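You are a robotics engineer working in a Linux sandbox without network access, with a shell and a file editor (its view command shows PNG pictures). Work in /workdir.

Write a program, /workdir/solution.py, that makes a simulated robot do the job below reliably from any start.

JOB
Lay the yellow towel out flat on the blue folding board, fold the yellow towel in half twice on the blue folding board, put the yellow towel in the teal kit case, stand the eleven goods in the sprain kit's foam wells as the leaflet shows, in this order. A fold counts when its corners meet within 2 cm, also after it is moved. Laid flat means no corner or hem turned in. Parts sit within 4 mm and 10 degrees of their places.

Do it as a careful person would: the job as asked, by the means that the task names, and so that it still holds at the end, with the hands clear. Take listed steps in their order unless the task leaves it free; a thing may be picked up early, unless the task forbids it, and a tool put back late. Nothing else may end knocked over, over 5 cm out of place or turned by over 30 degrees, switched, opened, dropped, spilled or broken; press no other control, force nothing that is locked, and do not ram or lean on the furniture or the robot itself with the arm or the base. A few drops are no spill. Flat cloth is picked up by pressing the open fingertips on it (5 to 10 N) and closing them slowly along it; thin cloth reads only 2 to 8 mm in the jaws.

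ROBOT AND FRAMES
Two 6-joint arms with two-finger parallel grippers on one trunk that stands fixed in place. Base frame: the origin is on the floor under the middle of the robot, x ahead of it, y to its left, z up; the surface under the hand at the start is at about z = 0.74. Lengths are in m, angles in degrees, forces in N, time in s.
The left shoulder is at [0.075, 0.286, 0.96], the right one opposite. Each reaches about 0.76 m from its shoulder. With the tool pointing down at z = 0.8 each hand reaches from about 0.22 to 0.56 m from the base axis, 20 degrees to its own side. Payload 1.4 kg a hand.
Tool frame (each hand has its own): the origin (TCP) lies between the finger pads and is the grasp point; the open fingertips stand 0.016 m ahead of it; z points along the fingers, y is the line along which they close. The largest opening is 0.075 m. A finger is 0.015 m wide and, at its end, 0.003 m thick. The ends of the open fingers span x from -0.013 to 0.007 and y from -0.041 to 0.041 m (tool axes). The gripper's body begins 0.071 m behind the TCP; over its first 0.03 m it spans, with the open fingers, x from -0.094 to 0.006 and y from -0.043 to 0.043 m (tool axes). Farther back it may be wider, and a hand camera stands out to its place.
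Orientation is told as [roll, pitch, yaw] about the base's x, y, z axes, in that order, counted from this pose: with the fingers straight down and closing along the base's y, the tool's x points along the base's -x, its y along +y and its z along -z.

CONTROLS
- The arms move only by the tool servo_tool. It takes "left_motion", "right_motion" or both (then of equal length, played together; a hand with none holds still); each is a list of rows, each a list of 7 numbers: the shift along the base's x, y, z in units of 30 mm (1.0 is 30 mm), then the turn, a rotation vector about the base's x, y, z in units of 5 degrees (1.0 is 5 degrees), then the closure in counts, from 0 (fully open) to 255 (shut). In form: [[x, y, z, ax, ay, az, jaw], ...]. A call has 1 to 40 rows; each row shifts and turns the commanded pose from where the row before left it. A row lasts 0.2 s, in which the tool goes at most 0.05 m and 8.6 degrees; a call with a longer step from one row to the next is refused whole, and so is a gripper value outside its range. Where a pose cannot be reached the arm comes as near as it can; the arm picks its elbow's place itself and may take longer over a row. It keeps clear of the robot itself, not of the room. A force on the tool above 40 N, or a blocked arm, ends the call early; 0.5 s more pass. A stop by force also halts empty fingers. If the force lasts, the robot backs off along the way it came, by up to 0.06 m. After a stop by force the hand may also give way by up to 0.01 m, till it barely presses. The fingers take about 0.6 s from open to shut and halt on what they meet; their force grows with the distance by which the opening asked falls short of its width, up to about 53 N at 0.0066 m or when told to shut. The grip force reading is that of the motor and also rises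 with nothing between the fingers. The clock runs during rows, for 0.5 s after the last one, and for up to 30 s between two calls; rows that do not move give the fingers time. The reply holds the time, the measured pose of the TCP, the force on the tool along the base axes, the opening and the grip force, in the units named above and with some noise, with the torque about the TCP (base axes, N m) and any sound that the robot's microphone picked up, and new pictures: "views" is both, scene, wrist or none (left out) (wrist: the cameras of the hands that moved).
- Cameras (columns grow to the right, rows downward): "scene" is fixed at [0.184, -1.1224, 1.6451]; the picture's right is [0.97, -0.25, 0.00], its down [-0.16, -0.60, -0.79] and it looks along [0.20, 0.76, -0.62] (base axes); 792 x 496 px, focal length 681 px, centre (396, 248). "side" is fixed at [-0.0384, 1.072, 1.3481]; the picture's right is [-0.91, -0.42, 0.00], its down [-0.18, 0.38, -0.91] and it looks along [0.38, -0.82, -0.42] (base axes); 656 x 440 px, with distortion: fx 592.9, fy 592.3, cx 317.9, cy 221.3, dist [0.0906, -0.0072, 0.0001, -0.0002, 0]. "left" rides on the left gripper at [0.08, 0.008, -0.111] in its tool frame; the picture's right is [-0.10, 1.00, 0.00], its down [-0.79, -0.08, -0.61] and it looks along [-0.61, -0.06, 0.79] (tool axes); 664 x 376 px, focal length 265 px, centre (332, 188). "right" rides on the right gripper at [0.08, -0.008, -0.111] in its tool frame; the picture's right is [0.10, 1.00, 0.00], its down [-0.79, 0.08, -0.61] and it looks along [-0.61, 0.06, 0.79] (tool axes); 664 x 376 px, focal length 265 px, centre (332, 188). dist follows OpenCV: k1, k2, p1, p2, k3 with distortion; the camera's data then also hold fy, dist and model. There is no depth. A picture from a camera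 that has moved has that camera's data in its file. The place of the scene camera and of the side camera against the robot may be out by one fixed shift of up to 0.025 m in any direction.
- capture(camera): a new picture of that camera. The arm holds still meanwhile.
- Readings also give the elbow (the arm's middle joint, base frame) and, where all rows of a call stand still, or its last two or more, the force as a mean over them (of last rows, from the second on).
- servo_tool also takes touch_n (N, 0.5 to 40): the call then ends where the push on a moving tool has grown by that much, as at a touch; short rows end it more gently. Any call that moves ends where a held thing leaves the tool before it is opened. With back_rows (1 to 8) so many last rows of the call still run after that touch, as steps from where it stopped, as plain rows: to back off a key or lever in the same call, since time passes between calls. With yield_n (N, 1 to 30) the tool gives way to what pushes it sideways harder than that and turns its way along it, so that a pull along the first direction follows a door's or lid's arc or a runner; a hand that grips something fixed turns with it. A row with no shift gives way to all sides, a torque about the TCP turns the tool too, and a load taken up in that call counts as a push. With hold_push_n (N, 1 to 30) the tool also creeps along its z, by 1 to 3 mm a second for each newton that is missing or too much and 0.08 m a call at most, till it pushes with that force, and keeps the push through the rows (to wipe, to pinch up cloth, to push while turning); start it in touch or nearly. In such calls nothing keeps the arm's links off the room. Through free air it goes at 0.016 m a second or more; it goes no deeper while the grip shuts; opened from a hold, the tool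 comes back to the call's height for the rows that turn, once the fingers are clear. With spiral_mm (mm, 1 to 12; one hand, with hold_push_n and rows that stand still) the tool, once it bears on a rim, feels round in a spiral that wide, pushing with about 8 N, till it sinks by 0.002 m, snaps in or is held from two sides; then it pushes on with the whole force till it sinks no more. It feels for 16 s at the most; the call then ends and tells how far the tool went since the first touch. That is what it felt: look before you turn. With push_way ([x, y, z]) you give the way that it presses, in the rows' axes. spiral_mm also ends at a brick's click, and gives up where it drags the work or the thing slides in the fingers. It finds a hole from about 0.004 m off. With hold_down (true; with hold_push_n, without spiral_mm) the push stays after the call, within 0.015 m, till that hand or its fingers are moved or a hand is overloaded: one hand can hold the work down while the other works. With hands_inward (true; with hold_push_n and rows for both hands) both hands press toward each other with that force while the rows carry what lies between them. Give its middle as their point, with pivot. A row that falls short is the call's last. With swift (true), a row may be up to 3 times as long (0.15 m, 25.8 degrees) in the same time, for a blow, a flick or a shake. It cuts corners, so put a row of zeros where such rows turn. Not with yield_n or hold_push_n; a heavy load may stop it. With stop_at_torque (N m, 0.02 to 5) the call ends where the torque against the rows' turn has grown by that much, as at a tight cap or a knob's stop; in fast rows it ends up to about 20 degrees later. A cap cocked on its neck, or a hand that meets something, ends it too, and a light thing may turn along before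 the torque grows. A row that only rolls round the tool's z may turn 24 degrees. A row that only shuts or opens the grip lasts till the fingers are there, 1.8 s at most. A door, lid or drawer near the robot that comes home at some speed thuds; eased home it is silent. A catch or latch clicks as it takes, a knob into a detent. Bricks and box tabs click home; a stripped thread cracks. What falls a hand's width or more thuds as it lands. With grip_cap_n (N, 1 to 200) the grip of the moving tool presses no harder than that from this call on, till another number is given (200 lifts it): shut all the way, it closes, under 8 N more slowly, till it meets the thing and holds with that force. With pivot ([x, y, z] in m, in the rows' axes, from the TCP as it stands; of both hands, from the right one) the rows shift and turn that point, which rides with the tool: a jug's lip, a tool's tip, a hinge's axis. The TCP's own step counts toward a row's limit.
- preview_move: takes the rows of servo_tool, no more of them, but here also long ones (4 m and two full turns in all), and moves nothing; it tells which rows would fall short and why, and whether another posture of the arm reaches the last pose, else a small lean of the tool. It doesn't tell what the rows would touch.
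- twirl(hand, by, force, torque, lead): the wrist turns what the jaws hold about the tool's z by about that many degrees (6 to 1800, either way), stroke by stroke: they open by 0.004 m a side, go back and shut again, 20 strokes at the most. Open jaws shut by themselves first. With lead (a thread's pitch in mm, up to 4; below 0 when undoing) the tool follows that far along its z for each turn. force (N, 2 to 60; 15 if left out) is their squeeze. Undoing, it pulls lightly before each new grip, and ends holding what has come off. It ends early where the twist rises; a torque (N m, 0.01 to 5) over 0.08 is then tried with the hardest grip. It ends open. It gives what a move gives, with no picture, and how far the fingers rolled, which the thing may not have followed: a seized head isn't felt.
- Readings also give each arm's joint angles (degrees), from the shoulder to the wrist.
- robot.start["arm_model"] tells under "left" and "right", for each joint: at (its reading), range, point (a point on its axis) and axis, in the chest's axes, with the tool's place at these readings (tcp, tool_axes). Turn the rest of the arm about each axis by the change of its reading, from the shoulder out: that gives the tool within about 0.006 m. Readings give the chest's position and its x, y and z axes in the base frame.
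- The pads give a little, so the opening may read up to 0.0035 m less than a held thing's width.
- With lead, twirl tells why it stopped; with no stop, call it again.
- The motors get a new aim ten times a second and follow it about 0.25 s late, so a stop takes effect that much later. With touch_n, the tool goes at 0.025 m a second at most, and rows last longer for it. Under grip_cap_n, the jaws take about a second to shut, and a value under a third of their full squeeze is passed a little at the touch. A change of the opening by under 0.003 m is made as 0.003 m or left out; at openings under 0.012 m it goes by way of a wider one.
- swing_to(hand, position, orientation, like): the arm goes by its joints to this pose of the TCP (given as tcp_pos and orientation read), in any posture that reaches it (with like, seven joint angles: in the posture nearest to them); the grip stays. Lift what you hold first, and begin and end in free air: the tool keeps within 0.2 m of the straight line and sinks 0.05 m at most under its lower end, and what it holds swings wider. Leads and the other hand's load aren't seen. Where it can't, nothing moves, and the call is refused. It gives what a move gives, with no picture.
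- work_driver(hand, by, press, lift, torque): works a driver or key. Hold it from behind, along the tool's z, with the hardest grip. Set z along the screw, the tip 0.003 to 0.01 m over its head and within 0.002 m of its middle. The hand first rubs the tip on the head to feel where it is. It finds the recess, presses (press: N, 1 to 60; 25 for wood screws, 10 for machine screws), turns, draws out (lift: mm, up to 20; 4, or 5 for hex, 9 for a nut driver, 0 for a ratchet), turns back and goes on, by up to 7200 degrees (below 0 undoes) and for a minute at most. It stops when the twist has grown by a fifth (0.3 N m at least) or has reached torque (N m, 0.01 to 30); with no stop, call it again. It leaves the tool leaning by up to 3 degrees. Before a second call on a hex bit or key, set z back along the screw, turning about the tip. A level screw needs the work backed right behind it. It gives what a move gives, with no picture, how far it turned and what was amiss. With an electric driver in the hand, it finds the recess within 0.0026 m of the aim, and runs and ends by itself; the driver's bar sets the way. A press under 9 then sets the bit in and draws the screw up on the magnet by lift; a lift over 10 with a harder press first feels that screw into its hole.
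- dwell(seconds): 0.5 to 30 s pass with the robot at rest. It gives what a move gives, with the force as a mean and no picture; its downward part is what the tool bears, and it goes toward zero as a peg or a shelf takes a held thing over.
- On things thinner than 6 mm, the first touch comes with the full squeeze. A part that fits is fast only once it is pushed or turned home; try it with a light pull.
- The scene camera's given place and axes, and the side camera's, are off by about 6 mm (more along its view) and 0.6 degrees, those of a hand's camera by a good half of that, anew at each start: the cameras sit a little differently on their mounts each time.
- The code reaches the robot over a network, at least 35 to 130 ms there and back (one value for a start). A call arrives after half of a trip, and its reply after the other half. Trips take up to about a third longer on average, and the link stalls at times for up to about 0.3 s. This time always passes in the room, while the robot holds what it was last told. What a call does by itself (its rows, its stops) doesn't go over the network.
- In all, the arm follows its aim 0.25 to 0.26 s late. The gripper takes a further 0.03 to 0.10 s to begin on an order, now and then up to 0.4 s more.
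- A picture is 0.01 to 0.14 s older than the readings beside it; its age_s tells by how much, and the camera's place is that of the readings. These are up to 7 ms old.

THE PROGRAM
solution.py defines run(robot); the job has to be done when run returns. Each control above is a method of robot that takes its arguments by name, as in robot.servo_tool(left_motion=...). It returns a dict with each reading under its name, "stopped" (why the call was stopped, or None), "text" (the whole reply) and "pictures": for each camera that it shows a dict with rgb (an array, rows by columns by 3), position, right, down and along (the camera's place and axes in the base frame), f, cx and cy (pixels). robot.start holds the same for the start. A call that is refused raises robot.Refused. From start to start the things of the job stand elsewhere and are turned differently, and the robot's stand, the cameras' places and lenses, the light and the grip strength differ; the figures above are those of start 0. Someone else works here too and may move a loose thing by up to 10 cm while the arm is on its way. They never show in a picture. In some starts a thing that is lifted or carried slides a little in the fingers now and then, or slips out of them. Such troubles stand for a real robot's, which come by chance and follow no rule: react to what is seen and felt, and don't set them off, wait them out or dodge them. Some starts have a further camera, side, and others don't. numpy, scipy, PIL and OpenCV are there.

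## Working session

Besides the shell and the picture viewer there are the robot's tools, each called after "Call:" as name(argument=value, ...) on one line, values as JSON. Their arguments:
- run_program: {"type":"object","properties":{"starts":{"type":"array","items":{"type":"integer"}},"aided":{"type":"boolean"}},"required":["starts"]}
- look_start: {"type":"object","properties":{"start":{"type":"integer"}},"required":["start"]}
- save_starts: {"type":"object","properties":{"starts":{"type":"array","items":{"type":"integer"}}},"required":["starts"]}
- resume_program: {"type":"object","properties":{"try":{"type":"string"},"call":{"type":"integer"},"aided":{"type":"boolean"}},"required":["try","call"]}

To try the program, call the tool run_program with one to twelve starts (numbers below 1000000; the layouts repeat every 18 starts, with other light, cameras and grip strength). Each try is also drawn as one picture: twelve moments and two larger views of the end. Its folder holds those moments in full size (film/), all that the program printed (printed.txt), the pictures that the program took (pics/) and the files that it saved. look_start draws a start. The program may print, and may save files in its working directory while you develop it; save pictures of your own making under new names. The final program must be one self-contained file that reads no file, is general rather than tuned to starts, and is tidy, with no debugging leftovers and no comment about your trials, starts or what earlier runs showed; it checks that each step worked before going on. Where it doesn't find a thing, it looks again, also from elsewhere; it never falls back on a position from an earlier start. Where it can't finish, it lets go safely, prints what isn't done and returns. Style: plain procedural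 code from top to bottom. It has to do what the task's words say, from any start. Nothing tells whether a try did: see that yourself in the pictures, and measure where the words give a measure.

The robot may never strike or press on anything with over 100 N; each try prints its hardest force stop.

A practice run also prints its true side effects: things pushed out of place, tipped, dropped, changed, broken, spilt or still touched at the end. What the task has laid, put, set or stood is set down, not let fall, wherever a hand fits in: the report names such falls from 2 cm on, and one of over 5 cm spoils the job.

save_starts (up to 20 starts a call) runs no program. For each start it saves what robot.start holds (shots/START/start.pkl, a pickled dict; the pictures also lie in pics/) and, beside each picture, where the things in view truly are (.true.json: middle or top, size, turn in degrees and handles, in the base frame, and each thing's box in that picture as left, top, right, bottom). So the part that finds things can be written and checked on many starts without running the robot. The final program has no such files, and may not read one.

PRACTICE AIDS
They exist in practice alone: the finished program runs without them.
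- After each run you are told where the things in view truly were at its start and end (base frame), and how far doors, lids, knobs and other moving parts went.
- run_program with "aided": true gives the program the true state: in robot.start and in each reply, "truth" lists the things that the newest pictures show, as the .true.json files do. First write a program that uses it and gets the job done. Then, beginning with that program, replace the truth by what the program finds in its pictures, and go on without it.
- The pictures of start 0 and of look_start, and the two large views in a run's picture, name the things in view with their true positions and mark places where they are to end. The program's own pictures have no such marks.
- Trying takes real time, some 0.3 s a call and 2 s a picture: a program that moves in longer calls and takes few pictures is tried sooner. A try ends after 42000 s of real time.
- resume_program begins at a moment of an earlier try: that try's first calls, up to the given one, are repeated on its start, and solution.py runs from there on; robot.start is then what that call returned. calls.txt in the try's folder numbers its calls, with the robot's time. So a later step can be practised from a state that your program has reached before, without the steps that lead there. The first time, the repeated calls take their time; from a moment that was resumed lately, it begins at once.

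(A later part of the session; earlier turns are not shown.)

Call:
run_program(starts=[77,78,79,80,81,82,83,84,85,86,87,88], aided=true)

```text
start 77: the program ran to its end; ended at 389 s after 174 calls; force stops 0; side effects: none; picture: runs/029_start77/film.png
truly, at the start (base frame, m): yellow towel middle [0.378, 0.231, 0.763], its own corners [[0.373, 0.321, 0.749], [0.329, 0.204, 0.749], [0.368, 0.112, 0.772], [0.458, 0.285, 0.749]], 34% lying open; blue folding board top [0.405, 0.2, 0.746], turned -90.0 degrees; teal kit case top [0.312, -0.127, 0.744], turned -90.0 degrees; teal kit case middle [0.375, -0.127, 0.752], turned -90.0 degrees; beige crepe bandage middle [0.223, -0.321, 0.765], turned 98.0 degrees; beige crepe bandage middle [0.442, -0.366, 0.765], turned -90.0 degrees; blue spray can middle [0.548, -0.344, 0.785], turned -57.0 degrees; green balm jar middle [0.308, -0.521, 0.76], turned 176.0 degrees; white strapping roll middle [0.318, -0.329, 0.752], turned -147.0 degrees; white strapping roll middle [0.393, -0.298, 0.752], turned -165.0 degrees; red plaster box middle [0.549, -0.423, 0.767], turned -6.0 degrees; pink saline vial middle [0.255, -0.459, 0.766], turned -81.0 degrees; pink saline vial middle [0.497, -0.354, 0.766], turned 143.0 degrees; pink saline vial middle [0.583, -0.271, 0.766], turned -25.0 degrees; pink saline vial middle [0.632, -0.263, 0.766], turned 38.0 degrees
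truly, at the end (base frame, m): yellow towel middle [0.378, 0.231, 0.763], its own corners [[0.373, 0.321, 0.749], [0.329, 0.204, 0.749], [0.368, 0.112, 0.772], [0.458, 0.285, 0.749]], 34% lying open; blue folding board top [0.405, 0.2, 0.746], turned -90.0 degrees; teal kit case top [0.312, -0.128, 0.744], turned -90.0 degrees; teal kit case middle [0.374, -0.128, 0.752], turned -90.0 degrees; beige crepe bandage middle [0.509, -0.1, 0.769], turned -37.0 degrees; beige crepe bandage middle [0.509, -0.048, 0.769], turned -91.0 degrees; blue spray can middle [0.51, -0.155, 0.789], turned -57.0 degrees; green balm jar middle [0.509, -0.208, 0.764], turned 176.0 degrees; white strapping roll middle [0.45, -0.05, 0.756], turned -120.0 degrees; white strapping roll middle [0.45, -0.101, 0.756], turned -142.0 degrees; red plaster box middle [0.45, -0.163, 0.769], turned 50.0 degrees; pink saline vial middle [0.255, -0.459, 0.766], turned -81.0 degrees; pink saline vial middle [0.497, -0.354, 0.766], turned 143.0 degrees; pink saline vial middle [0.583, -0.271, 0.766], turned -25.0 degrees; pink saline vial middle [0.632, -0.263, 0.766], turned 38.0 degrees
Not done: standing the goods in their wells (there is no way to take the box).

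start 78: the program ran to its end; ended at 591 s after 290 calls; force stops 0; side effects: none; picture: runs/029_start78/film.png
truly, at the start (base frame, m): yellow towel middle [0.496, 0.319, 0.767], its own corners [[0.468, 0.394, 0.749], [0.47, 0.284, 0.749], [0.556, 0.2, 0.796], [0.539, 0.406, 0.749]], 37% lying open; blue folding board top [0.455, 0.3, 0.746], turned -90.0 degrees; teal kit case top [0.424, -0.032, 0.744], turned -90.0 degrees; teal kit case middle [0.487, -0.032, 0.752], turned -90.0 degrees; beige crepe bandage middle [0.486, -0.387, 0.765], turned 67.0 degrees; beige crepe bandage middle [0.61, -0.195, 0.765], turned -18.0 degrees; blue spray can middle [0.571, -0.401, 0.785], turned -25.0 degrees; green balm jar middle [0.379, -0.392, 0.76], turned 169.0 degrees; white strapping roll middle [0.435, -0.207, 0.752], turned -123.0 degrees; white strapping roll middle [0.338, -0.23, 0.752], turned -73.0 degrees; red plaster box middle [0.603, -0.313, 0.767], turned 149.0 degrees; pink saline vial middle [0.314, -0.359, 0.766], turned 30.0 degrees; pink saline vial middle [0.506, -0.25, 0.766], turned -140.0 degrees; pink saline vial middle [0.53, -0.301, 0.766], turned -74.0 degrees; pink saline vial middle [0.427, -0.281, 0.766], turned 111.0 degrees
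truly, at the end (base frame, m): yellow towel middle [0.496, 0.319, 0.767], its own corners [[0.468, 0.394, 0.749], [0.47, 0.284, 0.749], [0.556, 0.2, 0.796], [0.539, 0.406, 0.749]], 37% lying open; blue folding board top [0.455, 0.3, 0.746], turned -90.0 degrees; teal kit case top [0.424, -0.033, 0.744], turned -90.0 degrees; teal kit case middle [0.486, -0.032, 0.752], turned -90.0 degrees; beige crepe bandage middle [0.62, 0.048, 0.769], turned 65.0 degrees; beige crepe bandage middle [0.622, -0.006, 0.769], turned -17.0 degrees; blue spray can middle [0.622, -0.059, 0.789], turned -25.0 degrees; green balm jar middle [0.622, -0.112, 0.764], turned 170.0 degrees; white strapping roll middle [0.561, -0.005, 0.756], turned -121.0 degrees; white strapping roll middle [0.56, 0.048, 0.756], turned -73.0 degrees; red plaster box middle [0.562, -0.049, 0.771], turned 90.0 degrees; pink saline vial middle [0.548, -0.121, 0.77], turned 16.0 degrees; pink saline vial middle [0.548, -0.09, 0.77], turned -140.0 degrees; pink saline vial middle [0.578, -0.121, 0.77], turned -74.0 degrees; pink saline vial middle [0.579, -0.089, 0.77], turned 111.0 degrees

start 79: the program ran to its end; ended at 495 s after 176 calls; force stops 0; side effects: none; picture: runs/029_start79/film.png
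truly, at the start (base frame, m): yellow towel middle [0.38, 0.325, 0.766], its own corners [[0.336, 0.399, 0.749], [0.36, 0.285, 0.748], [0.507, 0.227, 0.749], [0.407, 0.405, 0.749]], 41% lying open; blue folding board top [0.355, 0.35, 0.746], turned -90.0 degrees; teal kit case top [0.284, 0.028, 0.744], turned -90.0 degrees; teal kit case middle [0.347, 0.028, 0.752], turned -90.0 degrees; beige crepe bandage middle [0.25, -0.212, 0.765], turned -116.0 degrees; beige crepe bandage middle [0.402, -0.32, 0.765], turned -118.0 degrees; blue spray can middle [0.465, -0.296, 0.785], turned 175.0 degrees; green balm jar middle [0.314, -0.315, 0.76], turned 150.0 degrees; white strapping roll middle [0.436, -0.15, 0.752], turned 137.0 degrees; white strapping roll middle [0.214, -0.31, 0.752], turned -73.0 degrees; red plaster box middle [0.566, -0.17, 0.767], turned 71.0 degrees; pink saline vial middle [0.293, -0.134, 0.766], turned 149.0 degrees; pink saline vial middle [0.59, -0.059, 0.766], turned -1.0 degrees; pink saline vial middle [0.511, -0.292, 0.766], turned 131.0 degrees; pink saline vial middle [0.512, -0.169, 0.766], turned -13.0 degrees
truly, at the end (base frame, m): yellow towel middle [0.38, 0.325, 0.766], its own corners [[0.336, 0.399, 0.749], [0.36, 0.285, 0.748], [0.507, 0.227, 0.749], [0.407, 0.405, 0.749]], 41% lying open; blue folding board top [0.355, 0.35, 0.746], turned -90.0 degrees; teal kit case top [0.284, 0.028, 0.744], turned -90.0 degrees; teal kit case middle [0.347, 0.028, 0.752], turned -90.0 degrees; beige crepe bandage middle [0.25, -0.212, 0.765], turned -116.0 degrees; beige crepe bandage middle [0.402, -0.32, 0.765], turned -118.0 degrees; blue spray can middle [0.465, -0.296, 0.785], turned 175.0 degrees; green balm jar middle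 [0.314, -0.315, 0.76], turned 150.0 degrees; white strapping roll middle [0.436, -0.15, 0.752], turned 137.0 degrees; white strapping roll middle [0.214, -0.31, 0.752], turned -73.0 degrees; red plaster box middle [0.566, -0.17, 0.767], turned 71.0 degrees; pink saline vial middle [0.293, -0.134, 0.766], turned 149.0 degrees; pink saline vial middle [0.59, -0.059, 0.766], turned -1.0 degrees; pink saline vial middle [0.511, -0.292, 0.766], turned 131.0 degrees; pink saline vial middle [0.512, -0.169, 0.766], turned -13.0 degrees
Not done: standing the goods in their wells (there is no place to look from).

start 80: the program ran to its end; ended at 564 s after 264 calls; force stops 0; side effects: none; picture: runs/029_start80/film.png
truly, at the start (base frame, m): yellow towel middle [0.353, 0.254, 0.764], its own corners [[0.352, 0.348, 0.749], [0.3, 0.232, 0.749], [0.345, 0.116, 0.749], [0.429, 0.313, 0.749]], 34% lying open; blue folding board top [0.355, 0.25, 0.746], turned -90.0 degrees; teal kit case top [0.275, -0.091, 0.744], turned -89.0 degrees; teal kit case middle [0.337, -0.09, 0.752], turned -89.0 degrees; beige crepe bandage middle [0.226, -0.282, 0.765], turned -110.0 degrees; beige crepe bandage middle [0.297, -0.349, 0.765], turned -16.0 degrees; blue spray can middle [0.568, -0.32, 0.785], turned -39.0 degrees; green balm jar middle [0.461, -0.493, 0.76], turned 81.0 degrees; white strapping roll middle [0.334, -0.453, 0.752], turned 60.0 degrees; white strapping roll middle [0.401, -0.396, 0.752], turned 0.0 degrees; red plaster box middle [0.465, -0.293, 0.767], turned 28.0 degrees; pink saline vial middle [0.318, -0.246, 0.766], turned -135.0 degrees; pink saline vial middle [0.4, -0.255, 0.766], turned 14.0 degrees; pink saline vial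 middle [0.528, -0.235, 0.766], turned 1.0 degrees; pink saline vial middle [0.25, -0.485, 0.766], turned 96.0 degrees
truly, at the end (base frame, m): yellow towel middle [0.353, 0.254, 0.764], its own corners [[0.352, 0.348, 0.749], [0.3, 0.232, 0.749], [0.345, 0.116, 0.749], [0.429, 0.313, 0.749]], 34% lying open; blue folding board top [0.355, 0.25, 0.746], turned -90.0 degrees; teal kit case top [0.273, -0.091, 0.744], turned -89.0 degrees; teal kit case middle [0.336, -0.09, 0.752], turned -89.0 degrees; beige crepe bandage middle [0.47, -0.06, 0.769], turned 116.0 degrees; beige crepe bandage middle [0.468, -0.008, 0.769], turned -16.0 degrees; blue spray can middle [0.472, -0.114, 0.789], turned -38.0 degrees; green balm jar middle [0.472, -0.167, 0.764], turned 81.0 degrees; white strapping roll middle [0.409, -0.061, 0.756], turned 112.0 degrees; white strapping roll middle [0.409, -0.01, 0.756], turned 40.0 degrees; red plaster box middle [0.411, -0.105, 0.771], turned 91.0 degrees; pink saline vial middle [0.399, -0.177, 0.77], turned -141.0 degrees; pink saline vial middle [0.428, -0.144, 0.77], turned 16.0 degrees; pink saline vial middle [0.428, -0.175, 0.77], turned 3.0 degrees; pink saline vial middle [0.398, -0.146, 0.77], turned 98.0 degrees

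start 81: the program ran to its end; ended at 385 s after 193 calls; force stops 0; side effects: none; picture: runs/029_start81/film.png
truly, at the start (base frame, m): yellow towel middle [0.484, 0.253, 0.764], its own corners [[0.482, 0.336, 0.749], [0.431, 0.223, 0.749], [0.489, 0.122, 0.753], [0.547, 0.31, 0.749]], 35% lying open; blue folding board top [0.455, 0.3, 0.746], turned -90.0 degrees; teal kit case top [0.365, -0.081, 0.744], turned -89.0 degrees; teal kit case middle [0.427, -0.08, 0.752], turned -89.0 degrees; beige crepe bandage middle [0.284, -0.276, 0.765], turned -137.0 degrees; beige crepe bandage middle [0.505, -0.276, 0.765], turned -102.0 degrees; blue spray can middle [0.667, -0.255, 0.785], turned 173.0 degrees; green balm jar middle [0.397, -0.31, 0.76], turned 124.0 degrees; white strapping roll middle [0.585, -0.31, 0.752], turned 12.0 degrees; white strapping roll middle [0.593, -0.402, 0.752], turned 104.0 degrees; red plaster box middle [0.724, -0.347, 0.767], turned -92.0 degrees; pink saline vial middle [0.688, -0.06, 0.766], turned -113.0 degrees; pink saline vial middle [0.564, -0.257, 0.766], turned 85.0 degrees; pink saline vial middle [0.656, -0.126, 0.766], turned 51.0 degrees; pink saline vial middle [0.526, -0.397, 0.766], turned -16.0 degrees
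truly, at the end (base frame, m): yellow towel middle [0.484, 0.253, 0.764], its own corners [[0.482, 0.336, 0.749], [0.431, 0.223, 0.749], [0.489, 0.122, 0.753], [0.547, 0.31, 0.749]], 35% lying open; blue folding board top [0.455, 0.3, 0.746], turned -90.0 degrees; teal kit case top [0.363, -0.081, 0.744], turned -89.0 degrees; teal kit case middle [0.426, -0.081, 0.752], turned -89.0 degrees; beige crepe bandage middle [0.559, -0.053, 0.769], turned -144.0 degrees; beige crepe bandage middle [0.559, 0.001, 0.769], turned -103.0 degrees; blue spray can middle [0.56, -0.105, 0.789], turned 180.0 degrees; green balm jar middle [0.563, -0.159, 0.764], turned 124.0 degrees; white strapping roll middle [0.501, 0.0, 0.756], turned 29.0 degrees; white strapping roll middle [0.501, -0.054, 0.756], turned 81.0 degrees; red plaster box middle [0.51, -0.097, 0.778], turned -90.0 degrees; pink saline vial middle [0.688, -0.06, 0.766], turned -113.0 degrees; pink saline vial middle [0.564, -0.257, 0.766], turned 85.0 degrees; pink saline vial middle [0.656, -0.126, 0.766], turned 51.0 degrees; pink saline vial middle [0.526, -0.397, 0.766], turned -16.0 degrees
Not done: standing the goods in their wells (there is no way to take the box).

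start 82: the program ran to its end; ended at 423 s after 166 calls; force stops 0; side effects: none; picture: runs/029_start82/film.png
truly, at the start (base frame, m): yellow towel middle [0.434, 0.375, 0.764], its own corners [[0.446, 0.458, 0.749], [0.378, 0.359, 0.748], [0.427, 0.231, 0.765], [0.513, 0.413, 0.75]], 40% lying open; blue folding board top [0.455, 0.35, 0.746], turned -90.0 degrees; teal kit case top [0.391, 0.009, 0.744], turned -92.0 degrees; teal kit case middle [0.453, 0.007, 0.752], turned -92.0 degrees; beige crepe bandage middle [0.329, -0.176, 0.765], turned -111.0 degrees; beige crepe bandage middle [0.737, -0.314, 0.765], turned -101.0 degrees; blue spray can middle [0.495, -0.386, 0.785], turned 24.0 degrees; green balm jar middle [0.537, -0.314, 0.76], turned -156.0 degrees; white strapping roll middle [0.42, -0.219, 0.752], turned -122.0 degrees; white strapping roll middle [0.343, -0.346, 0.752], turned 118.0 degrees; red plaster box middle [0.573, -0.154, 0.767], turned -109.0 degrees; pink saline vial middle [0.486, -0.174, 0.766], turned -161.0 degrees; pink saline vial middle [0.58, -0.253, 0.766], turned -77.0 degrees; pink saline vial middle [0.399, -0.28, 0.766], turned -13.0 degrees; pink saline vial middle [0.597, -0.301, 0.766], turned 36.0 degrees
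truly, at the end (base frame, m): yellow towel middle [0.434, 0.375, 0.764], its own corners [[0.446, 0.458, 0.749], [0.378, 0.359, 0.748], [0.427, 0.231, 0.765], [0.513, 0.413, 0.75]], 40% lying open; blue folding board top [0.455, 0.35, 0.746], turned -90.0 degrees; teal kit case top [0.391, 0.009, 0.744], turned -92.0 degrees; teal kit case middle [0.453, 0.007, 0.752], turned -92.0 degrees; beige crepe bandage middle [0.329, -0.176, 0.765], turned -111.0 degrees; beige crepe bandage middle [0.737, -0.314, 0.765], turned -101.0 degrees; blue spray can middle [0.495, -0.386, 0.785], turned 24.0 degrees; green balm jar middle [0.537, -0.314, 0.76], turned -156.0 degrees; white strapping roll middle [0.42, -0.219, 0.752], turned -122.0 degrees; white strapping roll middle [0.343, -0.346, 0.752], turned 118.0 degrees; red plaster box middle [0.573, -0.154, 0.767], turned -109.0 degrees; pink saline vial middle [0.486, -0.174, 0.766], turned -161.0 degrees; pink saline vial middle [0.58, -0.253, 0.766], turned -77.0 degrees; pink saline vial middle [0.399, -0.28, 0.766], turned -13.0 degrees; pink saline vial middle [0.597, -0.301, 0.766], turned 36.0 degrees
Not done: standing the goods in their wells (there is no place to look from).

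start 83: the program ran to its end; ended at 719 s after 355 calls; force stops 0; side effects: none; picture: runs/029_start83/film.png
truly, at the start (base frame, m): yellow towel middle [0.378, 0.362, 0.763], its own corners [[0.383, 0.45, 0.749], [0.322, 0.344, 0.748], [0.375, 0.213, 0.773], [0.442, 0.389, 0.749]], 41% lying open; blue folding board top [0.355, 0.3, 0.746], turned -90.0 degrees; teal kit case top [0.261, -0.03, 0.744], turned -92.0 degrees; teal kit case middle [0.324, -0.032, 0.752], turned -92.0 degrees; beige crepe bandage middle [0.218, -0.318, 0.765], turned 152.0 degrees; beige crepe bandage middle [0.558, -0.207, 0.765], turned -103.0 degrees; blue spray can middle [0.54, -0.282, 0.785], turned -133.0 degrees; green balm jar middle [0.22, -0.4, 0.76], turned -111.0 degrees; white strapping roll middle [0.323, -0.216, 0.752], turned 178.0 degrees; white strapping roll middle [0.356, -0.347, 0.752], turned 10.0 degrees; red plaster box middle [0.404, -0.249, 0.767], turned 78.0 degrees; pink saline vial middle [0.274, -0.325, 0.766], turned 89.0 degrees; pink saline vial middle [0.556, -0.356, 0.766], turned -94.0 degrees; pink saline vial middle [0.424, -0.206, 0.766], turned 92.0 degrees; pink saline vial middle [0.482, -0.22, 0.766], turned 152.0 degrees
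truly, at the end (base frame, m): yellow towel middle [0.378, 0.362, 0.763], its own corners [[0.383, 0.45, 0.749], [0.322, 0.344, 0.748], [0.375, 0.213, 0.773], [0.442, 0.389, 0.749]], 41% lying open; blue folding board top [0.355, 0.3, 0.746], turned -90.0 degrees; teal kit case top [0.261, -0.031, 0.744], turned -92.0 degrees; teal kit case middle [0.323, -0.033, 0.752], turned -92.0 degrees; beige crepe bandage middle [0.46, -0.012, 0.769], turned 60.0 degrees; beige crepe bandage middle [0.46, 0.042, 0.769], turned -56.0 degrees; blue spray can middle [0.457, -0.064, 0.789], turned -112.0 degrees; green balm jar middle [0.455, -0.118, 0.764], turned -114.0 degrees; white strapping roll middle [0.402, 0.044, 0.756], turned 179.0 degrees; white strapping roll middle [0.401, -0.01, 0.756], turned 7.0 degrees; red plaster box middle [0.398, -0.053, 0.771], turned -92.0 degrees; pink saline vial middle [0.412, -0.092, 0.77], turned 102.0 degrees; pink saline vial middle [0.382, -0.124, 0.77], turned -89.0 degrees; pink saline vial middle [0.411, -0.123, 0.77], turned 90.0 degrees; pink saline vial middle [0.383, -0.092, 0.77], turned 151.0 degrees

start 84: the program ran to its end; ended at 575 s after 274 calls; force stops 0; side effects: none; picture: runs/029_start84/film.png
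truly, at the start (base frame, m): yellow towel middle [0.428, 0.218, 0.764], its own corners [[0.422, 0.302, 0.749], [0.379, 0.187, 0.749], [0.433, 0.085, 0.76], [0.487, 0.279, 0.749]], 34% lying open; blue folding board top [0.405, 0.25, 0.746], turned -90.0 degrees; teal kit case top [0.353, -0.082, 0.744], turned -95.0 degrees; teal kit case middle [0.415, -0.088, 0.752], turned -95.0 degrees; beige crepe bandage middle [0.273, -0.335, 0.765], turned -30.0 degrees; beige crepe bandage middle [0.363, -0.347, 0.765], turned 2.0 degrees; blue spray can middle [0.586, -0.354, 0.785], turned 73.0 degrees; green balm jar middle [0.376, -0.271, 0.76], turned -166.0 degrees; white strapping roll middle [0.415, -0.428, 0.752], turned 14.0 degrees; white strapping roll middle [0.439, -0.279, 0.752], turned -84.0 degrees; red plaster box middle [0.281, -0.455, 0.767], turned 29.0 degrees; pink saline vial middle [0.497, -0.301, 0.766], turned 160.0 degrees; pink saline vial middle [0.64, -0.319, 0.766], turned 159.0 degrees; pink saline vial middle [0.27, -0.277, 0.766], turned 96.0 degrees; pink saline vial middle [0.49, -0.256, 0.766], turned -85.0 degrees
truly, at the end (base frame, m): yellow towel middle [0.428, 0.218, 0.764], its own corners [[0.422, 0.302, 0.749], [0.379, 0.187, 0.749], [0.433, 0.085, 0.76], [0.487, 0.279, 0.749]], 34% lying open; blue folding board top [0.405, 0.25, 0.746], turned -90.0 degrees; teal kit case top [0.351, -0.083, 0.744], turned -95.0 degrees; teal kit case middle [0.413, -0.088, 0.752], turned -95.0 degrees; beige crepe bandage middle [0.549, -0.074, 0.769], turned -43.0 degrees; beige crepe bandage middle [0.554, -0.021, 0.769], turned -5.0 degrees; blue spray can middle [0.545, -0.128, 0.789], turned 67.0 degrees; green balm jar middle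 [0.541, -0.18, 0.764], turned -172.0 degrees; white strapping roll middle [0.494, -0.016, 0.756], turned 7.0 degrees; white strapping roll middle [0.491, -0.07, 0.756], turned -68.0 degrees; red plaster box middle [0.487, -0.114, 0.771], turned 85.0 degrees; pink saline vial middle [0.468, -0.151, 0.77], turned 155.0 degrees; pink saline vial middle [0.465, -0.182, 0.77], turned 161.0 degrees; pink saline vial middle [0.496, -0.183, 0.77], turned 93.0 degrees; pink saline vial middle [0.499, -0.152, 0.77], turned -90.0 degrees

start 85: the program ran to its end; ended at 600 s after 309 calls; force stops 0; side effects: none; picture: runs/029_start85/film.png
truly, at the start (base frame, m): yellow towel middle [0.4, 0.268, 0.766], its own corners [[0.416, 0.35, 0.749], [0.349, 0.249, 0.748], [0.385, 0.146, 0.749], [0.476, 0.313, 0.75]], 37% lying open; blue folding board top [0.455, 0.25, 0.746], turned -90.0 degrees; teal kit case top [0.381, -0.102, 0.744], turned -87.0 degrees; teal kit case middle [0.443, -0.098, 0.752], turned -87.0 degrees; beige crepe bandage middle [0.428, -0.355, 0.765], turned 169.0 degrees; beige crepe bandage middle [0.336, -0.297, 0.765], turned -94.0 degrees; blue spray can middle [0.56, -0.351, 0.785], turned -151.0 degrees; green balm jar middle [0.295, -0.361, 0.76], turned -105.0 degrees; white strapping roll middle [0.42, -0.268, 0.752], turned -110.0 degrees; white strapping roll middle [0.518, -0.463, 0.752], turned -44.0 degrees; red plaster box middle [0.773, -0.393, 0.767], turned -15.0 degrees; pink saline vial middle [0.548, -0.252, 0.766], turned -74.0 degrees; pink saline vial middle [0.411, -0.426, 0.766], turned 146.0 degrees; pink saline vial middle [0.64, -0.323, 0.766], turned 37.0 degrees; pink saline vial middle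 [0.476, -0.298, 0.766], turned -127.0 degrees
truly, at the end (base frame, m): yellow towel middle [0.4, 0.268, 0.766], its own corners [[0.416, 0.35, 0.749], [0.349, 0.249, 0.748], [0.385, 0.146, 0.749], [0.476, 0.313, 0.75]], 37% lying open; blue folding board top [0.455, 0.25, 0.746], turned -90.0 degrees; teal kit case top [0.38, -0.102, 0.744], turned -87.0 degrees; teal kit case middle [0.442, -0.099, 0.752], turned -87.0 degrees; beige crepe bandage middle [0.573, -0.011, 0.769], turned 170.0 degrees; beige crepe bandage middle [0.575, -0.065, 0.769], turned -92.0 degrees; blue spray can middle [0.579, -0.119, 0.789], turned -147.0 degrees; green balm jar middle [0.581, -0.172, 0.764], turned -141.0 degrees; white strapping roll middle [0.515, -0.067, 0.756], turned -110.0 degrees; white strapping roll middle [0.513, -0.015, 0.756], turned -39.0 degrees; red plaster box middle [0.519, -0.112, 0.771], turned 93.0 degrees; pink saline vial middle [0.537, -0.151, 0.77], turned -70.0 degrees; pink saline vial middle [0.539, -0.182, 0.77], turned 149.0 degrees; pink saline vial middle [0.508, -0.184, 0.77], turned 49.0 degrees; pink saline vial middle [0.507, -0.153, 0.77], turned -124.0 degrees
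   call 146 stopped: stopped in row 40 (right hand): the arm was blocked; the commanded pose is now the measured one

start 86: the program ran to its end; ended at 550 s after 270 calls; force stops 0; side effects: none; picture: runs/029_start86/film.png
truly, at the start (base frame, m): yellow towel middle [0.513, 0.331, 0.762], its own corners [[0.508, 0.418, 0.749], [0.456, 0.305, 0.749], [0.606, 0.186, 0.749], [0.596, 0.384, 0.749]], 47% lying open; blue folding board top [0.455, 0.3, 0.746], turned -90.0 degrees; teal kit case top [0.396, -0.038, 0.744], turned -100.0 degrees; teal kit case middle [0.458, -0.049, 0.752], turned -100.0 degrees; beige crepe bandage middle [0.277, -0.23, 0.765], turned -90.0 degrees; beige crepe bandage middle [0.544, -0.308, 0.765], turned 160.0 degrees; blue spray can middle [0.62, -0.284, 0.785], turned -47.0 degrees; green balm jar middle [0.439, -0.439, 0.76], turned 28.0 degrees; white strapping roll middle [0.468, -0.23, 0.752], turned -80.0 degrees; white strapping roll middle [0.325, -0.32, 0.752], turned -125.0 degrees; red plaster box middle [0.531, -0.378, 0.767], turned 97.0 degrees; pink saline vial middle [0.553, -0.232, 0.766], turned 160.0 degrees; pink saline vial middle [0.364, -0.221, 0.766], turned -22.0 degrees; pink saline vial middle [0.415, -0.216, 0.766], turned -179.0 degrees; pink saline vial middle [0.476, -0.292, 0.766], turned 101.0 degrees
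truly, at the end (base frame, m): yellow towel middle [0.513, 0.331, 0.762], its own corners [[0.508, 0.418, 0.749], [0.456, 0.305, 0.749], [0.606, 0.186, 0.749], [0.596, 0.384, 0.749]], 47% lying open; blue folding board top [0.455, 0.3, 0.746], turned -90.0 degrees; teal kit case top [0.395, -0.039, 0.744], turned -100.0 degrees; teal kit case middle [0.457, -0.049, 0.752], turned -100.0 degrees; beige crepe bandage middle [0.593, -0.046, 0.769], turned -116.0 degrees; beige crepe bandage middle [0.602, 0.005, 0.769], turned 141.0 degrees; blue spray can middle [0.585, -0.098, 0.789], turned -28.0 degrees; green balm jar middle [0.575, -0.15, 0.764], turned 16.0 degrees; white strapping roll middle [0.535, -0.037, 0.756], turned -72.0 degrees; white strapping roll middle [0.545, 0.015, 0.756], turned -134.0 degrees; red plaster box middle [0.528, -0.081, 0.771], turned 80.0 degrees; pink saline vial middle [0.508, -0.117, 0.77], turned 151.0 degrees; pink saline vial middle [0.502, -0.147, 0.77], turned -31.0 degrees; pink saline vial middle [0.531, -0.151, 0.77], turned 172.0 degrees; pink saline vial middle [0.536, -0.121, 0.77], turned 91.0 degrees

start 87: the program ran to its end; ended at 645 s after 317 calls; force stops 0; side effects: none; picture: runs/029_start87/film.png
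truly, at the start (base frame, m): yellow towel middle [0.308, 0.282, 0.765], its own corners [[0.291, 0.38, 0.749], [0.263, 0.255, 0.749], [0.355, 0.172, 0.763], [0.352, 0.377, 0.749]], 36% lying open; blue folding board top [0.355, 0.3, 0.746], turned -90.0 degrees; teal kit case top [0.306, -0.038, 0.744], turned -89.0 degrees; teal kit case middle [0.369, -0.037, 0.752], turned -89.0 degrees; beige crepe bandage middle [0.45, -0.248, 0.765], turned 81.0 degrees; beige crepe bandage middle [0.236, -0.427, 0.765], turned 3.0 degrees; blue spray can middle [0.673, -0.307, 0.785], turned 80.0 degrees; green balm jar middle [0.31, -0.366, 0.76], turned 15.0 degrees; white strapping roll middle [0.593, -0.328, 0.752], turned -39.0 degrees; white strapping roll middle [0.31, -0.287, 0.752], turned 47.0 degrees; red plaster box middle [0.568, -0.234, 0.767], turned -89.0 degrees; pink saline vial middle [0.398, -0.203, 0.766], turned -97.0 degrees; pink saline vial middle [0.467, -0.367, 0.766], turned 115.0 degrees; pink saline vial middle [0.373, -0.437, 0.766], turned 175.0 degrees; pink saline vial middle [0.187, -0.257, 0.766], turned -180.0 degrees; leaflet middle [0.694, 0.048, 0.873], turned -82.0 degrees
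truly, at the end (base frame, m): yellow towel middle [0.308, 0.282, 0.765], its own corners [[0.291, 0.38, 0.749], [0.263, 0.255, 0.749], [0.355, 0.172, 0.763], [0.352, 0.377, 0.749]], 36% lying open; blue folding board top [0.355, 0.3, 0.746], turned -90.0 degrees; teal kit case top [0.306, -0.038, 0.744], turned -89.0 degrees; teal kit case middle [0.368, -0.037, 0.752], turned -89.0 degrees; beige crepe bandage middle [0.501, 0.045, 0.769], turned 81.0 degrees; beige crepe bandage middle [0.503, -0.007, 0.769], turned 10.0 degrees; blue spray can middle [0.504, -0.062, 0.789], turned 83.0 degrees; green balm jar middle [0.503, -0.113, 0.764], turned 16.0 degrees; white strapping roll middle [0.443, -0.009, 0.756], turned -3.0 degrees; white strapping roll middle [0.442, 0.044, 0.756], turned 49.0 degrees; red plaster box middle [0.444, -0.054, 0.771], turned -89.0 degrees; pink saline vial middle [0.461, -0.092, 0.77], turned -97.0 degrees; pink saline vial middle [0.431, -0.094, 0.77], turned 116.0 degrees; pink saline vial middle [0.461, -0.122, 0.77], turned -170.0 degrees; pink saline vial middle [0.431, -0.124, 0.77], turned -177.0 degrees

start 88: the program ran to its end; ended at 520 s after 257 calls; force stops 0; side effects: none; picture: runs/029_start88/film.png
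truly, at the start (base frame, m): yellow towel middle [0.397, 0.237, 0.763], its own corners [[0.407, 0.323, 0.749], [0.342, 0.221, 0.749], [0.408, 0.085, 0.749], [0.474, 0.287, 0.75]], 42% lying open; blue folding board top [0.405, 0.25, 0.746], turned -90.0 degrees; teal kit case top [0.325, -0.089, 0.744], turned -92.0 degrees; teal kit case middle [0.388, -0.091, 0.752], turned -92.0 degrees; beige crepe bandage middle [0.426, -0.268, 0.765], turned -81.0 degrees; beige crepe bandage middle [0.485, -0.353, 0.765], turned -47.0 degrees; blue spray can middle [0.642, -0.359, 0.785], turned 17.0 degrees; green balm jar middle [0.577, -0.416, 0.76], turned 86.0 degrees; white strapping roll middle [0.413, -0.35, 0.752], turned -8.0 degrees; white strapping roll middle [0.289, -0.347, 0.752], turned 167.0 degrees; red plaster box middle [0.545, -0.248, 0.767], turned -96.0 degrees; pink saline vial middle [0.282, -0.282, 0.766], turned -154.0 degrees; pink saline vial middle [0.616, -0.149, 0.766], turned 131.0 degrees; pink saline vial middle [0.349, -0.273, 0.766], turned 45.0 degrees; pink saline vial middle [0.617, -0.281, 0.766], turned 70.0 degrees
truly, at the end (base frame, m): yellow towel middle [0.397, 0.237, 0.763], its own corners [[0.407, 0.323, 0.749], [0.342, 0.221, 0.749], [0.408, 0.085, 0.749], [0.474, 0.287, 0.75]], 42% lying open; blue folding board top [0.405, 0.25, 0.746], turned -90.0 degrees; teal kit case top [0.324, -0.089, 0.744], turned -92.0 degrees; teal kit case middle [0.387, -0.091, 0.752], turned -92.0 degrees; beige crepe bandage middle [0.521, -0.069, 0.769], turned -85.0 degrees; beige crepe bandage middle [0.523, -0.015, 0.769], turned -51.0 degrees; blue spray can middle [0.521, -0.122, 0.789], turned 23.0 degrees; green balm jar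 middle [0.518, -0.172, 0.764], turned 90.0 degrees; white strapping roll middle [0.464, -0.014, 0.756], turned -10.0 degrees; white strapping roll middle [0.463, -0.068, 0.756], turned 179.0 degrees; red plaster box middle [0.461, -0.112, 0.771], turned -92.0 degrees; pink saline vial middle [0.475, -0.18, 0.77], turned -155.0 degrees; pink saline vial middle [0.445, -0.181, 0.77], turned 122.0 degrees; pink saline vial middle [0.475, -0.15, 0.77], turned 43.0 degrees; pink saline vial middle [0.446, -0.15, 0.77], turned 68.0 degrees
```

```bash
cd /workdir; for s in 79 82 77 81; do echo "== $s"; cat runs/029_start$s/dev.txt | cut -c1-1500; echo; done
```

```text
== 79
s1+1 s2+4 s3+1 s4+3 GONE4 roll [437,-148] [1,1,0]0/0 GONE4 vial [514,-166] [2,1,0]0/0 s5+0 s6+0 s7+0 s8+0 s9+0 s10+0 s11+0 s12+0 s13+0 s14+0 s15+0 s16+0 s17+1 s18+0 s19+0 s20+0 s21+0 s22+0 s23+0 s24+0 s25+0 s26+0 s27+0 s28+0 s29+0 s30+0 s31+0 s32+0 s33+0 s34+0 s35+0 s36+0 s37+0 s38+0 s39+0 s40+1 s41+0 s42+0 s43+0 s44+0 s45+0 s46+0 s47+0 s48+0 s49+0 s50+0 s51+0 s52+0 s53+0 s54+0 s55+0 s56+0 s57+0 s58+0 s59+0 s60+0 s61+0 s62+0 s63+0 s64+0 s65+0 s66+0 s67+0 s68+0 s69+0 s70+0 s71+0 s72+0 s73+0 s74+0 s75+0 s76+0 s77+0 s78+0 s79+0 s80+0 s81+0 s82+0 s83+0 s84+0 s85+0 s86+0 
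DONE

== 82
s1+1 s2+0 s3+1 s4+0 s5+0 s6+1 s7+0 s8+0 s9+0 s10+0 s11+0 s12+0 s13+0 GONE13 vial [398,-280] [1,1,0]0/0 s14+0 s15+1 s16+1 s17+0 s18+0 s19+0 s20+0 s21+0 s22+0 s23+0 s24+0 GONE24 vial [595,-299] [0,4,0]0/0 s25+0 s26+0 s27+0 s28+0 s29+0 s30+0 s31+0 s32+0 s33+0 s34+1 NEW34 vial [616,-320] [1,1,-18]90/0 m0.78 s35+0 s36+0 s37+0 s38+0 s39+3 s40+1 GONE40 vial [616,-320] [1,0,-18]90/0 s41+0 s42+0 s43+0 s44+0 s45+0 s46+0 GONE46 vial [486,-174] [1,1,0]0/0 s47+0 s48+0 s49+0 s50+0 s51+0 s52+0 s53+0 s54+0 s55+0 s56+0 s57+0 s58+0 s59+0 s60+0 s61+2 NEW61 roll [211,432] ? m0.86 NEW61 roll [183,462] ? m0.91 s62+0 s63+0 s64+0 GONE64 roll [211,432] ? s65+0 s66+0 s67+0 s68+0 s69+0 s70+0 s71+0 s72+0 s73+1 NEW73 box [598,-179] [3,-8,-7]90/0 m0.87 s74+0 s75+0 s76+1 NEW76 roll [233,398] ? m0.88 s77+0 s78+0 s79+0 s80+0 
DONE

== 77
s1+9 s2+0 s3+0 s4+2 NEW4 vial [251,-467] [-6,-6,0]0/0 m0.64 
0ban t-19 c0.2 g5 #11 see [-2,-2,0]0/0 w41 |11 [0,-1,-1]11/12 |11 [0,-1,-1]2/3 in <C+106 Y z1> =>  ok  [1,0,0]0/0 t57 r4 
1ban t4 c0.8 g9 #27 NEW9 roll [172,150] ? m0.48 see [-1,0,0]0/0 w41 |11 [0,1,0]11/12 |11 [1,1,0]1/3 in <D+156 Y z6> =>  ok  [1,-1,0]0/0 t93 r7 
2jar t-12 c0.1 g13 #42 see [-4,-5,0]0/0 w38 |11 [0,-1,0]11/11 |11 [0,1,1]6/1 in <A-146 Y z1> =>  ok  [1,2,0]0/0 t126 r10 
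3can t-17 c0.4 g17 #57 see [-1,0,0]0/0 w34 |11 [0,0,0]11/12 |11 [-1,0,0]2/3 in <B-107 Y z1> =>  ok  [-1,1,0]0/0 t155 r12 
4rol t-4 c0.3 g21 #72 see [0,0,0]0/0 w38 |11 [0,-1,1]12/12 |10 [0,0,1]3/3 in <C-167 Y z2> |11 [0,0,0]11/12 |11 [0,0,0]2/2 in <D-167 Y z5> |11 [1,0,0]12/12 |11 [0,0,1]1/1 in <A-167 Y z1> |11 [1,0,0]11/12 |10 [0,0,0]2/3 in <B-167 Y z2> =>  ok  [1,2,0]0/0 t235 r18 
5rol t-4 c0.4 g31 #109 see [0,0,0]0/0 w41 |11 [1,0,1]12/12 |11 [1,-1,1]3/3 in <C-161 Y z2> |11 [0,-1,0]12/13 |11 [0,-1,1]2/2 in <D+153 Y z3> |11 [0,-1,0]11/12 |11 [0,-1,0]1/2 in <A-161 Y z2> |11 [0,-1,1]11/13 |11 [0,-1,1]2/4 in <B+153 Y z2> =>  ok  [0,-1,0]0/0 t304 r25 
6box t-22 c1.0 g41 #143 see [-2,-2,0]0/0 w21 |11 [0,0,-1]10/11 FORCE (0, 0.005) =>  LOOSE +3 [0,0,1]87/90 t354 r28 MISSED(a good seems out of reach) MISSED(a good seems out of reach) MISSED(a good seems out of reach) MISSED(a good seems out of reach) 
DONE

== 81
s1+8 s2+3 
0ban t-29 c0.9 g3 #7 see [-1,-1,0]0/0 w41 |11 [-1,0,0]12/13 |11 [0,-2,0]2/2 in <C+104 Y z1> =>  ok  [2,-1,0]0/0 t43 r3 
1ban t-27 c0.8 g7 #23 NEW7 bandage [301,-335] [-2,-1,0]0/0 m0.89 see ? w1 MISSED(the fingers did not close on the good) 
1ban t-27 c0.6 g8 #30 see [-2,-1,0]0/0 w41 |11 [1,0,-1]12/13 |11 [0,-1,-1]2/2 in <D+109 Y z3> {#43 [("the arm can't take that pose from this posture", '0.0')]} =>  ok  [1,-1,0]0/0 t90 r7 
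2jar t-17 c0.3 g12 #45 see [0,0,0]0/0 w38 |11 [-2,-1,1]11/11 |11 [-2,1,2]5/1 in <A-105 Y z1> {#61 [("the arm can't take that pose from this posture", '0.0')]} =>  ok  [-1,2,0]0/0 t119 r10 
3can t-35 c1.3 g16 #63 see [-2,-3,0]0/0 w34 |10 [-2,0,1]10/12 |11 [-3,0,2]3/5 in <B-110 Y z1> {#78 [("the arm can't take that pose from this posture", '0.0')]} =>  ok  [0,1,-1]0/2 t154 r12 
4rol t-22 c0.7 g21 #80 see [-1,-1,0]0/0 w39 |10 [0,1,0]11/12 |11 [0,0,0]2/6 in <C+101 Y z4> |11 [1,1,0]11/14 |11 [0,0,0]1/4 in <D+101 Y z9> |11 [0,1,0]11/12 |11 [0,0,0]1/3 in <A+146 Y z4> |11 [0,0,1]11/13 |11 [0,0,0]1/4 in <B+101 Y z4> =>  ok  [0,-1,0]0/0 t220 r17 
5rol t-22 c0.6 g31 #115 see [-3,-2,0]0/0 w41 |11 [-1,1,1]11/12 |10 [0,1,1]3/4 in <C-163 Y z4> |11 [-1,1,1]11/12 |10 [-1,2,1]2/3 in <D-163 Y z4> |11 [-1,1,1]11/12 |11 [-1,1,1]2/2 in <A-163 Y z3> |11 [-1,1,0]12/12 |11 [-1,0,1]2/3 in <B-163 Y z3> =>  ok  [1,1,0]0/0 t299 r25 
6box* t-50 c1.2 g41 #149 see [-4,-4,0]0/0 w21 |00 [-2,-3,-2]0/2 
6box t-22 c0.5 g44 #161 see [-1,-1,0]0/0 w22 |11 [0,-1,-1]12/13 FORCE (-0.011, 0) =>  LOOSE +3 [0,0,-1]137/41 t363 r29 MISSED(a good seems out of reach) MISSED(a good seems out of reach) MISSED(a good seems out of reach) MISSED(a good seems out of reach) 
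DONE
```

```bash
cd /workdir && cat gl.py && cat src/b_sight.py | sed -n 1,200p
```

```text
# offline access to the goods pictures of a run
exec(open('/workdir/offline.py').read())
def recs(run,s,tag=None):
    for f in sorted(glob.glob(f'/workdir/runs/{run}_start{s}/g*.pkl')):
        d=SimpleNamespace(**pickle.load(open(f,'rb')));d.n=int(f[-7:-4])
        if tag is None or d.tag in tag.split(): yield d
def crop(d,point,half,size=200,img=None):
    v=SimpleNamespace(**d.view) if isinstance(d.view,dict) else d.view;uv=project(v,point);r=max(half*v.f/norm(point-v.pose[0]),12)
    return cv2.resize(cv2.getRectSubPix((v.rgb if img is None else img).astype(np.float32),(int(2*r),int(2*r)),tuple((uv-.5).tolist())),(size,size),interpolation=cv2.INTER_CUBIC).clip(0,255).astype(np.uint8)
def sheet(ims,cols):
    ims=ims+[ims[0]*0]*(-len(ims)%cols);cv2.imwrite('/workdir/tmp/a.png',np.vstack([np.hstack(ims[i:i+cols]) for i in range(0,len(ims),cols)])[...,::-1])
STARTS22=[0,1,2,3,4,6,7,9,10,14,16,17]
def truths(d,case=[None]):
    """true goods of a record in my frame"""
    c=[t for t in d.T if t['name']=='teal kit case' and 'centre' in t]
    if c: case[0]=np.array(c[0]['centre'][:2])
    out=[]
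    for t in d.T:
        k=t['name'].split()[-1]
        if k in GOODS and case[0] is not None:
            p=at_height(from_frame(np.r_[d.x[CASE][:2],d.x[BOARD][2]],np.array(t['centre'][:2])-case[0]),t['centre'][2])
            out.append(SimpleNamespace(kind=k,foot=p-GOODS[k][1]/2*UP,axes=rot_z((t['yaw']+90)*DEG+d.x[BOARD][2]),tilt=t['tilt'],centre=p,t=t))
    return out


# ---------------------------------------------------------------------------------------------- pictures

def sample(image, uv):
    """Bilinear values of an image at pixel positions."""
    flat = (uv.reshape(-1, 2) - 0.5).clip(-9, 9999).astype(np.float32)
    count = len(flat)
    grid = np.resize(flat, (count // 512 + 1, 512, 2)) if count else np.zeros((1, 1, 2), np.float32)
    values = cv2.remap(image.astype(np.float32, copy=False), grid, None, cv2.INTER_LINEAR,
                       borderMode=cv2.BORDER_REPLICATE)
    return values.reshape(-1, *image.shape[2:])[:count].reshape(uv.shape[:-1] + image.shape[2:])


def project(view, points):
    local = (points - view.pose[0]) @ view.pose[1]
    return view.centre + view.f * local[..., :2] / np.maximum(local[..., 2:], 1e-3)


def rays(view, uv):
    return at_height((uv - view.centre) / view.f, 1.0) @ view.pose[1].T


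def on_level(view, uv, z):
    """Where the rays through these pixels meet a height."""
    ray = rays(view, uv)
    return view.pose[0] + ray * ((z - view.pose[0][2]) / np.minimum(ray[..., 2], -1e-3))[..., None]


def in_sight(view, uv):
    """Which pixel positions lie in the picture and are not hidden by the camera's own hand."""
    inside = (uv > 1).all(-1) & (uv < 2 * view.centre - 1).all(-1)
    return inside & (sample(view.hidden, uv) == 0)


def behind_beam(camera, points):
    """Which points the robot's own beam hides from a camera's place."""
    low, high = ((BEAM_MIDDLE + side * BEAM_HALF - camera) / (points - camera + 1e-9) for side in (-1, 1))
    return np.maximum(np.minimum(low, high).max(-1), 0) < np.minimum(np.maximum(low, high).min(-1), 1)


def pixels_of(mask):
    return np.argwhere(mask)[:, ::-1] + 0.5


def grow(mask, pixels):
    disc = cv2.getStructuringElement(cv2.MORPH_ELLIPSE, (2 * abs(pixels) + 1,) * 2)
    return (cv2.dilate if pixels > 0 else cv2.erode)(mask.astype(np.uint8), disc) > 0


def table_colour(view):
    """The colour of the bare table top in a picture."""
    uv = np.mgrid[2:2 * view.centre[0]:4, 2:2 * view.centre[1]:4].reshape(2, -1).T
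    xy = on_level(view, uv, TABLE_Z)[:, :2]
    rgb = sample(view.rgb, uv[outside_box(xy - [0.5, 0], [0.3, 0.6]) < 0]) + 2
    rgb = rgb[(np.abs(np.log(rgb / rgb[:, 1:2]) - [0, 0, -0.1]) < [0.16, 1, 0.2]).all(1)]
    if len(rgb) < 50:
        return None
    return np.median(rgb[rgb[:, 1] >= np.percentile(rgb[:, 1], 75)], 0)


def hand_outline(hand, width):
    """The part of a wrist picture that the hand hides at an opening."""
    camera = SimpleNamespace(pose=camera_mount(hand, S.x), f=S.lens[hand][0], centre=S.lens[hand][1])
    mask = np.zeros((2 * camera.centre[::-1]).astype(int), np.uint8)
    parts = [(FINGER + [0, width / 2, 0]) * [1, side, 1] for side in (1, -1)] + [PALM]
    for part in parts:
        for first in range(0, len(part) - 4, 4):
            cv2.fillConvexPoly(mask, cv2.convexHull(project(camera, part[first:first + 8]).astype(np.int32)), 1)
    return grow(mask, 4 if hand in S.fingers_seen else 12).astype(np.float32)


def paint(view):
    """Sort a view's pixels by their colours."""
    red, green, blue = np.moveaxis(view.shade, 2, 0)
    view.warm, view.cool, view.light = np.log(red / green), np.log(blue / green), green
    warm, cool = view.warm, view.cool
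    view.blue = (cool > 0.27) & (warm > -0.33) & (warm < 0) & (green > 0.15) & (green < 0.7)
    view.teal = (warm < -0.3) & (cool > 0.04) & (cool < 0.3) & (green > 0.2)
    view.yellow = (cool < -0.25) & (warm > -0.06) & (warm < 0.2) & (green > 0.1)
    view.bare = (np.abs(warm - 0.02) < 0.13) & (cool > -0.25) & (cool < 0.09) & (green > 0.33)
    view.pale = (np.abs(warm) < 0.12) & (np.abs(cool) < 0.16) & (green > 0.55)
    view.foamy, view.likeness = np.minimum(1.3 * red - 0.3 * green, 0.5), {}


def make_view(camera, picture):
    """A picture with its camera's pose and its colours taken against the table's."""
    view = SimpleNamespace(camera=camera, f=picture["f"], centre=np.array([picture["cx"], picture["cy"]]))
    view.rgb = picture["rgb"].astype(np.float32)
    if camera in HANDS:
        place, axes = given_pose(picture)
        axes = axes @ S.mount[camera][1].T
        view.q, view.play = inverse(camera, (place - axes @ S.mount[camera][0], axes)), S.play[camera].copy()
        view.hidden = hand_outline(camera, opening(camera))
    else:
        view.hidden = np.zeros(view.rgb.shape[:2], np.float32)
    view.slack = np.zeros(SLACK.size)
    view.pose = camera_pose(view, S.x, view.slack)
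    table = table_colour(view)
    if camera not in S.white:
        S.white[camera] = table if table is not None else np.array([190.0, 190.0, 170.0])
    white = S.white[camera]
    exposure = np.clip(table[1] / white[1], 0.7, 1.4) if table is not None else 1.0
    view.shade = (cv2.GaussianBlur(view.rgb, (0, 0), 0.7) + 2) / (white * exposure).astype(np.float32)
    paint(view)
    if camera in HANDS and camera not in S.fingers_seen and opening(camera) > 0.07:
        see_fingers(view)
        view.pose = camera_pose(view, S.x, view.slack)
    uv = np.mgrid[2:2 * view.centre[0]:4, 2:2 * view.centre[1]:4].T
    beam = grow(behind_beam(view.pose[0], view.pose[0] + 2 * rays(view, uv)), 1).astype(np.float32)
    view.hidden = np.maximum(view.hidden, cv2.resize(beam, view.hidden.shape[::-1]))
    return view


def level_grid(middle, half, step):
    """Points of a level grid; rows run along x and columns along y."""
    x, y = (np.arange(-h, h + step / 2, step) for h in np.broadcast_to(half, 2))
    return np.stack(np.meshgrid(x, y, indexing="ij"), -1) + np.asarray(middle)[:2]


# ------------------------------------------------------------------------------------------- calibration
# One Kalman filter holds the places of the board and the case, each arm's joint errors and camera mount,
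# and the scene camera's error. Every picture of the board's or the case's edges refines it.

BOARD, CASE = slice(0, 3), slice(3, 6)
PART = {"left": slice(6, 28), "right": slice(28, 50), "scene": slice(50, 56)}
OFFSET, BACKLASH, DROOP, SHIFT = slice(0, 6), slice(6, 12), 12, slice(13, 16)
MOUNT_TURN, MOUNT_SHIFT = slice(16, 19), slice(19, 22)
ARM_MEAN = np.r_[np.zeros(6), np.array([-0.05, -0.05, 0, -0.2, -0.15, -0.25, 0.6]) * DEG, np.zeros(9)]
ARM_SPREAD = np.r_[np.array([0.7, 0.7, 0.7, 3.5, 2.5, 4, 0.1, 0.1, 0.15, 0.2, 0.2, 0.2, 0.5]) * DEG,
                   [0.005] * 3, [0.45 * DEG] * 3, [0.004] * 3]
SCENE_SPREAD = np.r_[[0.7 * DEG] * 3, [0.016] * 3]
SLACK = np.r_[np.array([0.1, 0.12, 0.15, 0.25, 0.25, 0.25]) * DEG, [0.0007] * 3]
FINGER = np.array([[x, y, z] for z, low, thick in ((0.016, -0.006, 0.003), (-0.013, -0.026, 0.011),
                                                   (-0.04, -0.07, 0.026), (-0.062, -0.094, 0.028))
                   for x, y in ((0.007, 0), (0.005, thick), (low, 0), (low, 0.003))])
PALM = np.array([[x, y, z] for z, y0 in ((-0.057, 0.036), (-0.072, 0.046), (-0.1, 0.046))
                 for x in (0.006, -0.094) for y in (-y0, y0)])
FINGER_EDGES = np.array([[(-0.023, 0.0002, -0.008), (-0.010, 0.0002, 0.010)],
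                         [(0.0058, 0.0008, 0.0156), (0.0058, 0.0022, 0.0156)],
                         [(0.006, 0.0036, 0.013), (0.006, 0.0068, -0.006)]])


def joint_errors(part, q, play):
    droop = part[DROOP] * np.cos(q[..., 1:4].sum(-1, keepdims=True)) * np.eye(6)[3]
    return part[OFFSET] + part[BACKLASH] * play + droop


def real_pose(hand, part, q, play, slack):
    tcp, axes = forward(hand, q + joint_errors(part, q, play) + slack)
    return tcp + part[SHIFT], axes


def camera_mount(hand, x):
    part = x[PART[hand]]
    return S.mount[hand][0] + part[MOUNT_SHIFT], turn_of(part[MOUNT_TURN]) @ S.mount[hand][1]


def camera_pose(view, x, slack):
    part = x[PART[view.camera]]
    if view.camera not in HANDS:
        place, axes = S.mount[view.camera]
        return place + part[3:], turn_of(part[:3]) @ axes
    tcp, axes = real_pose(view.camera, part, view.q, view.play, slack[:6])
    place, turn = camera_mount(view.camera, x)
    return tcp + axes @ place + slack[6:], axes @ turn


def given_pose(picture):
    axes = Rotation.from_matrix(np.c_[picture["right"], picture["down"], picture["along"]]).as_matrix()
    return np.array(picture["position"]), axes


def rectangle_edges(middle, half, count, extent):
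    """Points and outward normals along a rectangle's sides."""
    along = np.linspace(-extent, extent, count)[:, None]
    normals = np.array([[1, 0], [-1, 0], [0, 1], [0, -1]])
    points = [middle + (normal + along * normal[::-1]) * half for normal in normals]
    return np.vstack(points), np.repeat(normals, count, 0)


def well_edges(kind, middle):
    if kind == "box":
        return rectangle_edges(middle, BOX_HALF + WELL_PLAY, 5, 0.7)
    count = 14 if kind == "vial" else 24
    normals = direction(np.arange(count) * 2 * np.pi / count)
    return middle + normals * (GOODS[kind][0] + WELL_PLAY), normals


def picture_normals(view, points, normals):
    """Pixel positions of points on level edges, and the edges' outward normals in the picture."""
    uv = project(view, points)
    along = unit(project(view, points + 0.001 * np.cross(UP, normals)) - uv)
    across = np.stack([along[:, 1], -along[:, 0]], 1)
    return uv, across * np.sign(((project(view, points + 0.001 * normals) - uv) * across).sum(1))[:, None]


def edge_facing(view, points, normals):
    """Above zero where a level edge's normal points away from the camera."""
    sight = points - view.pose[0]
```

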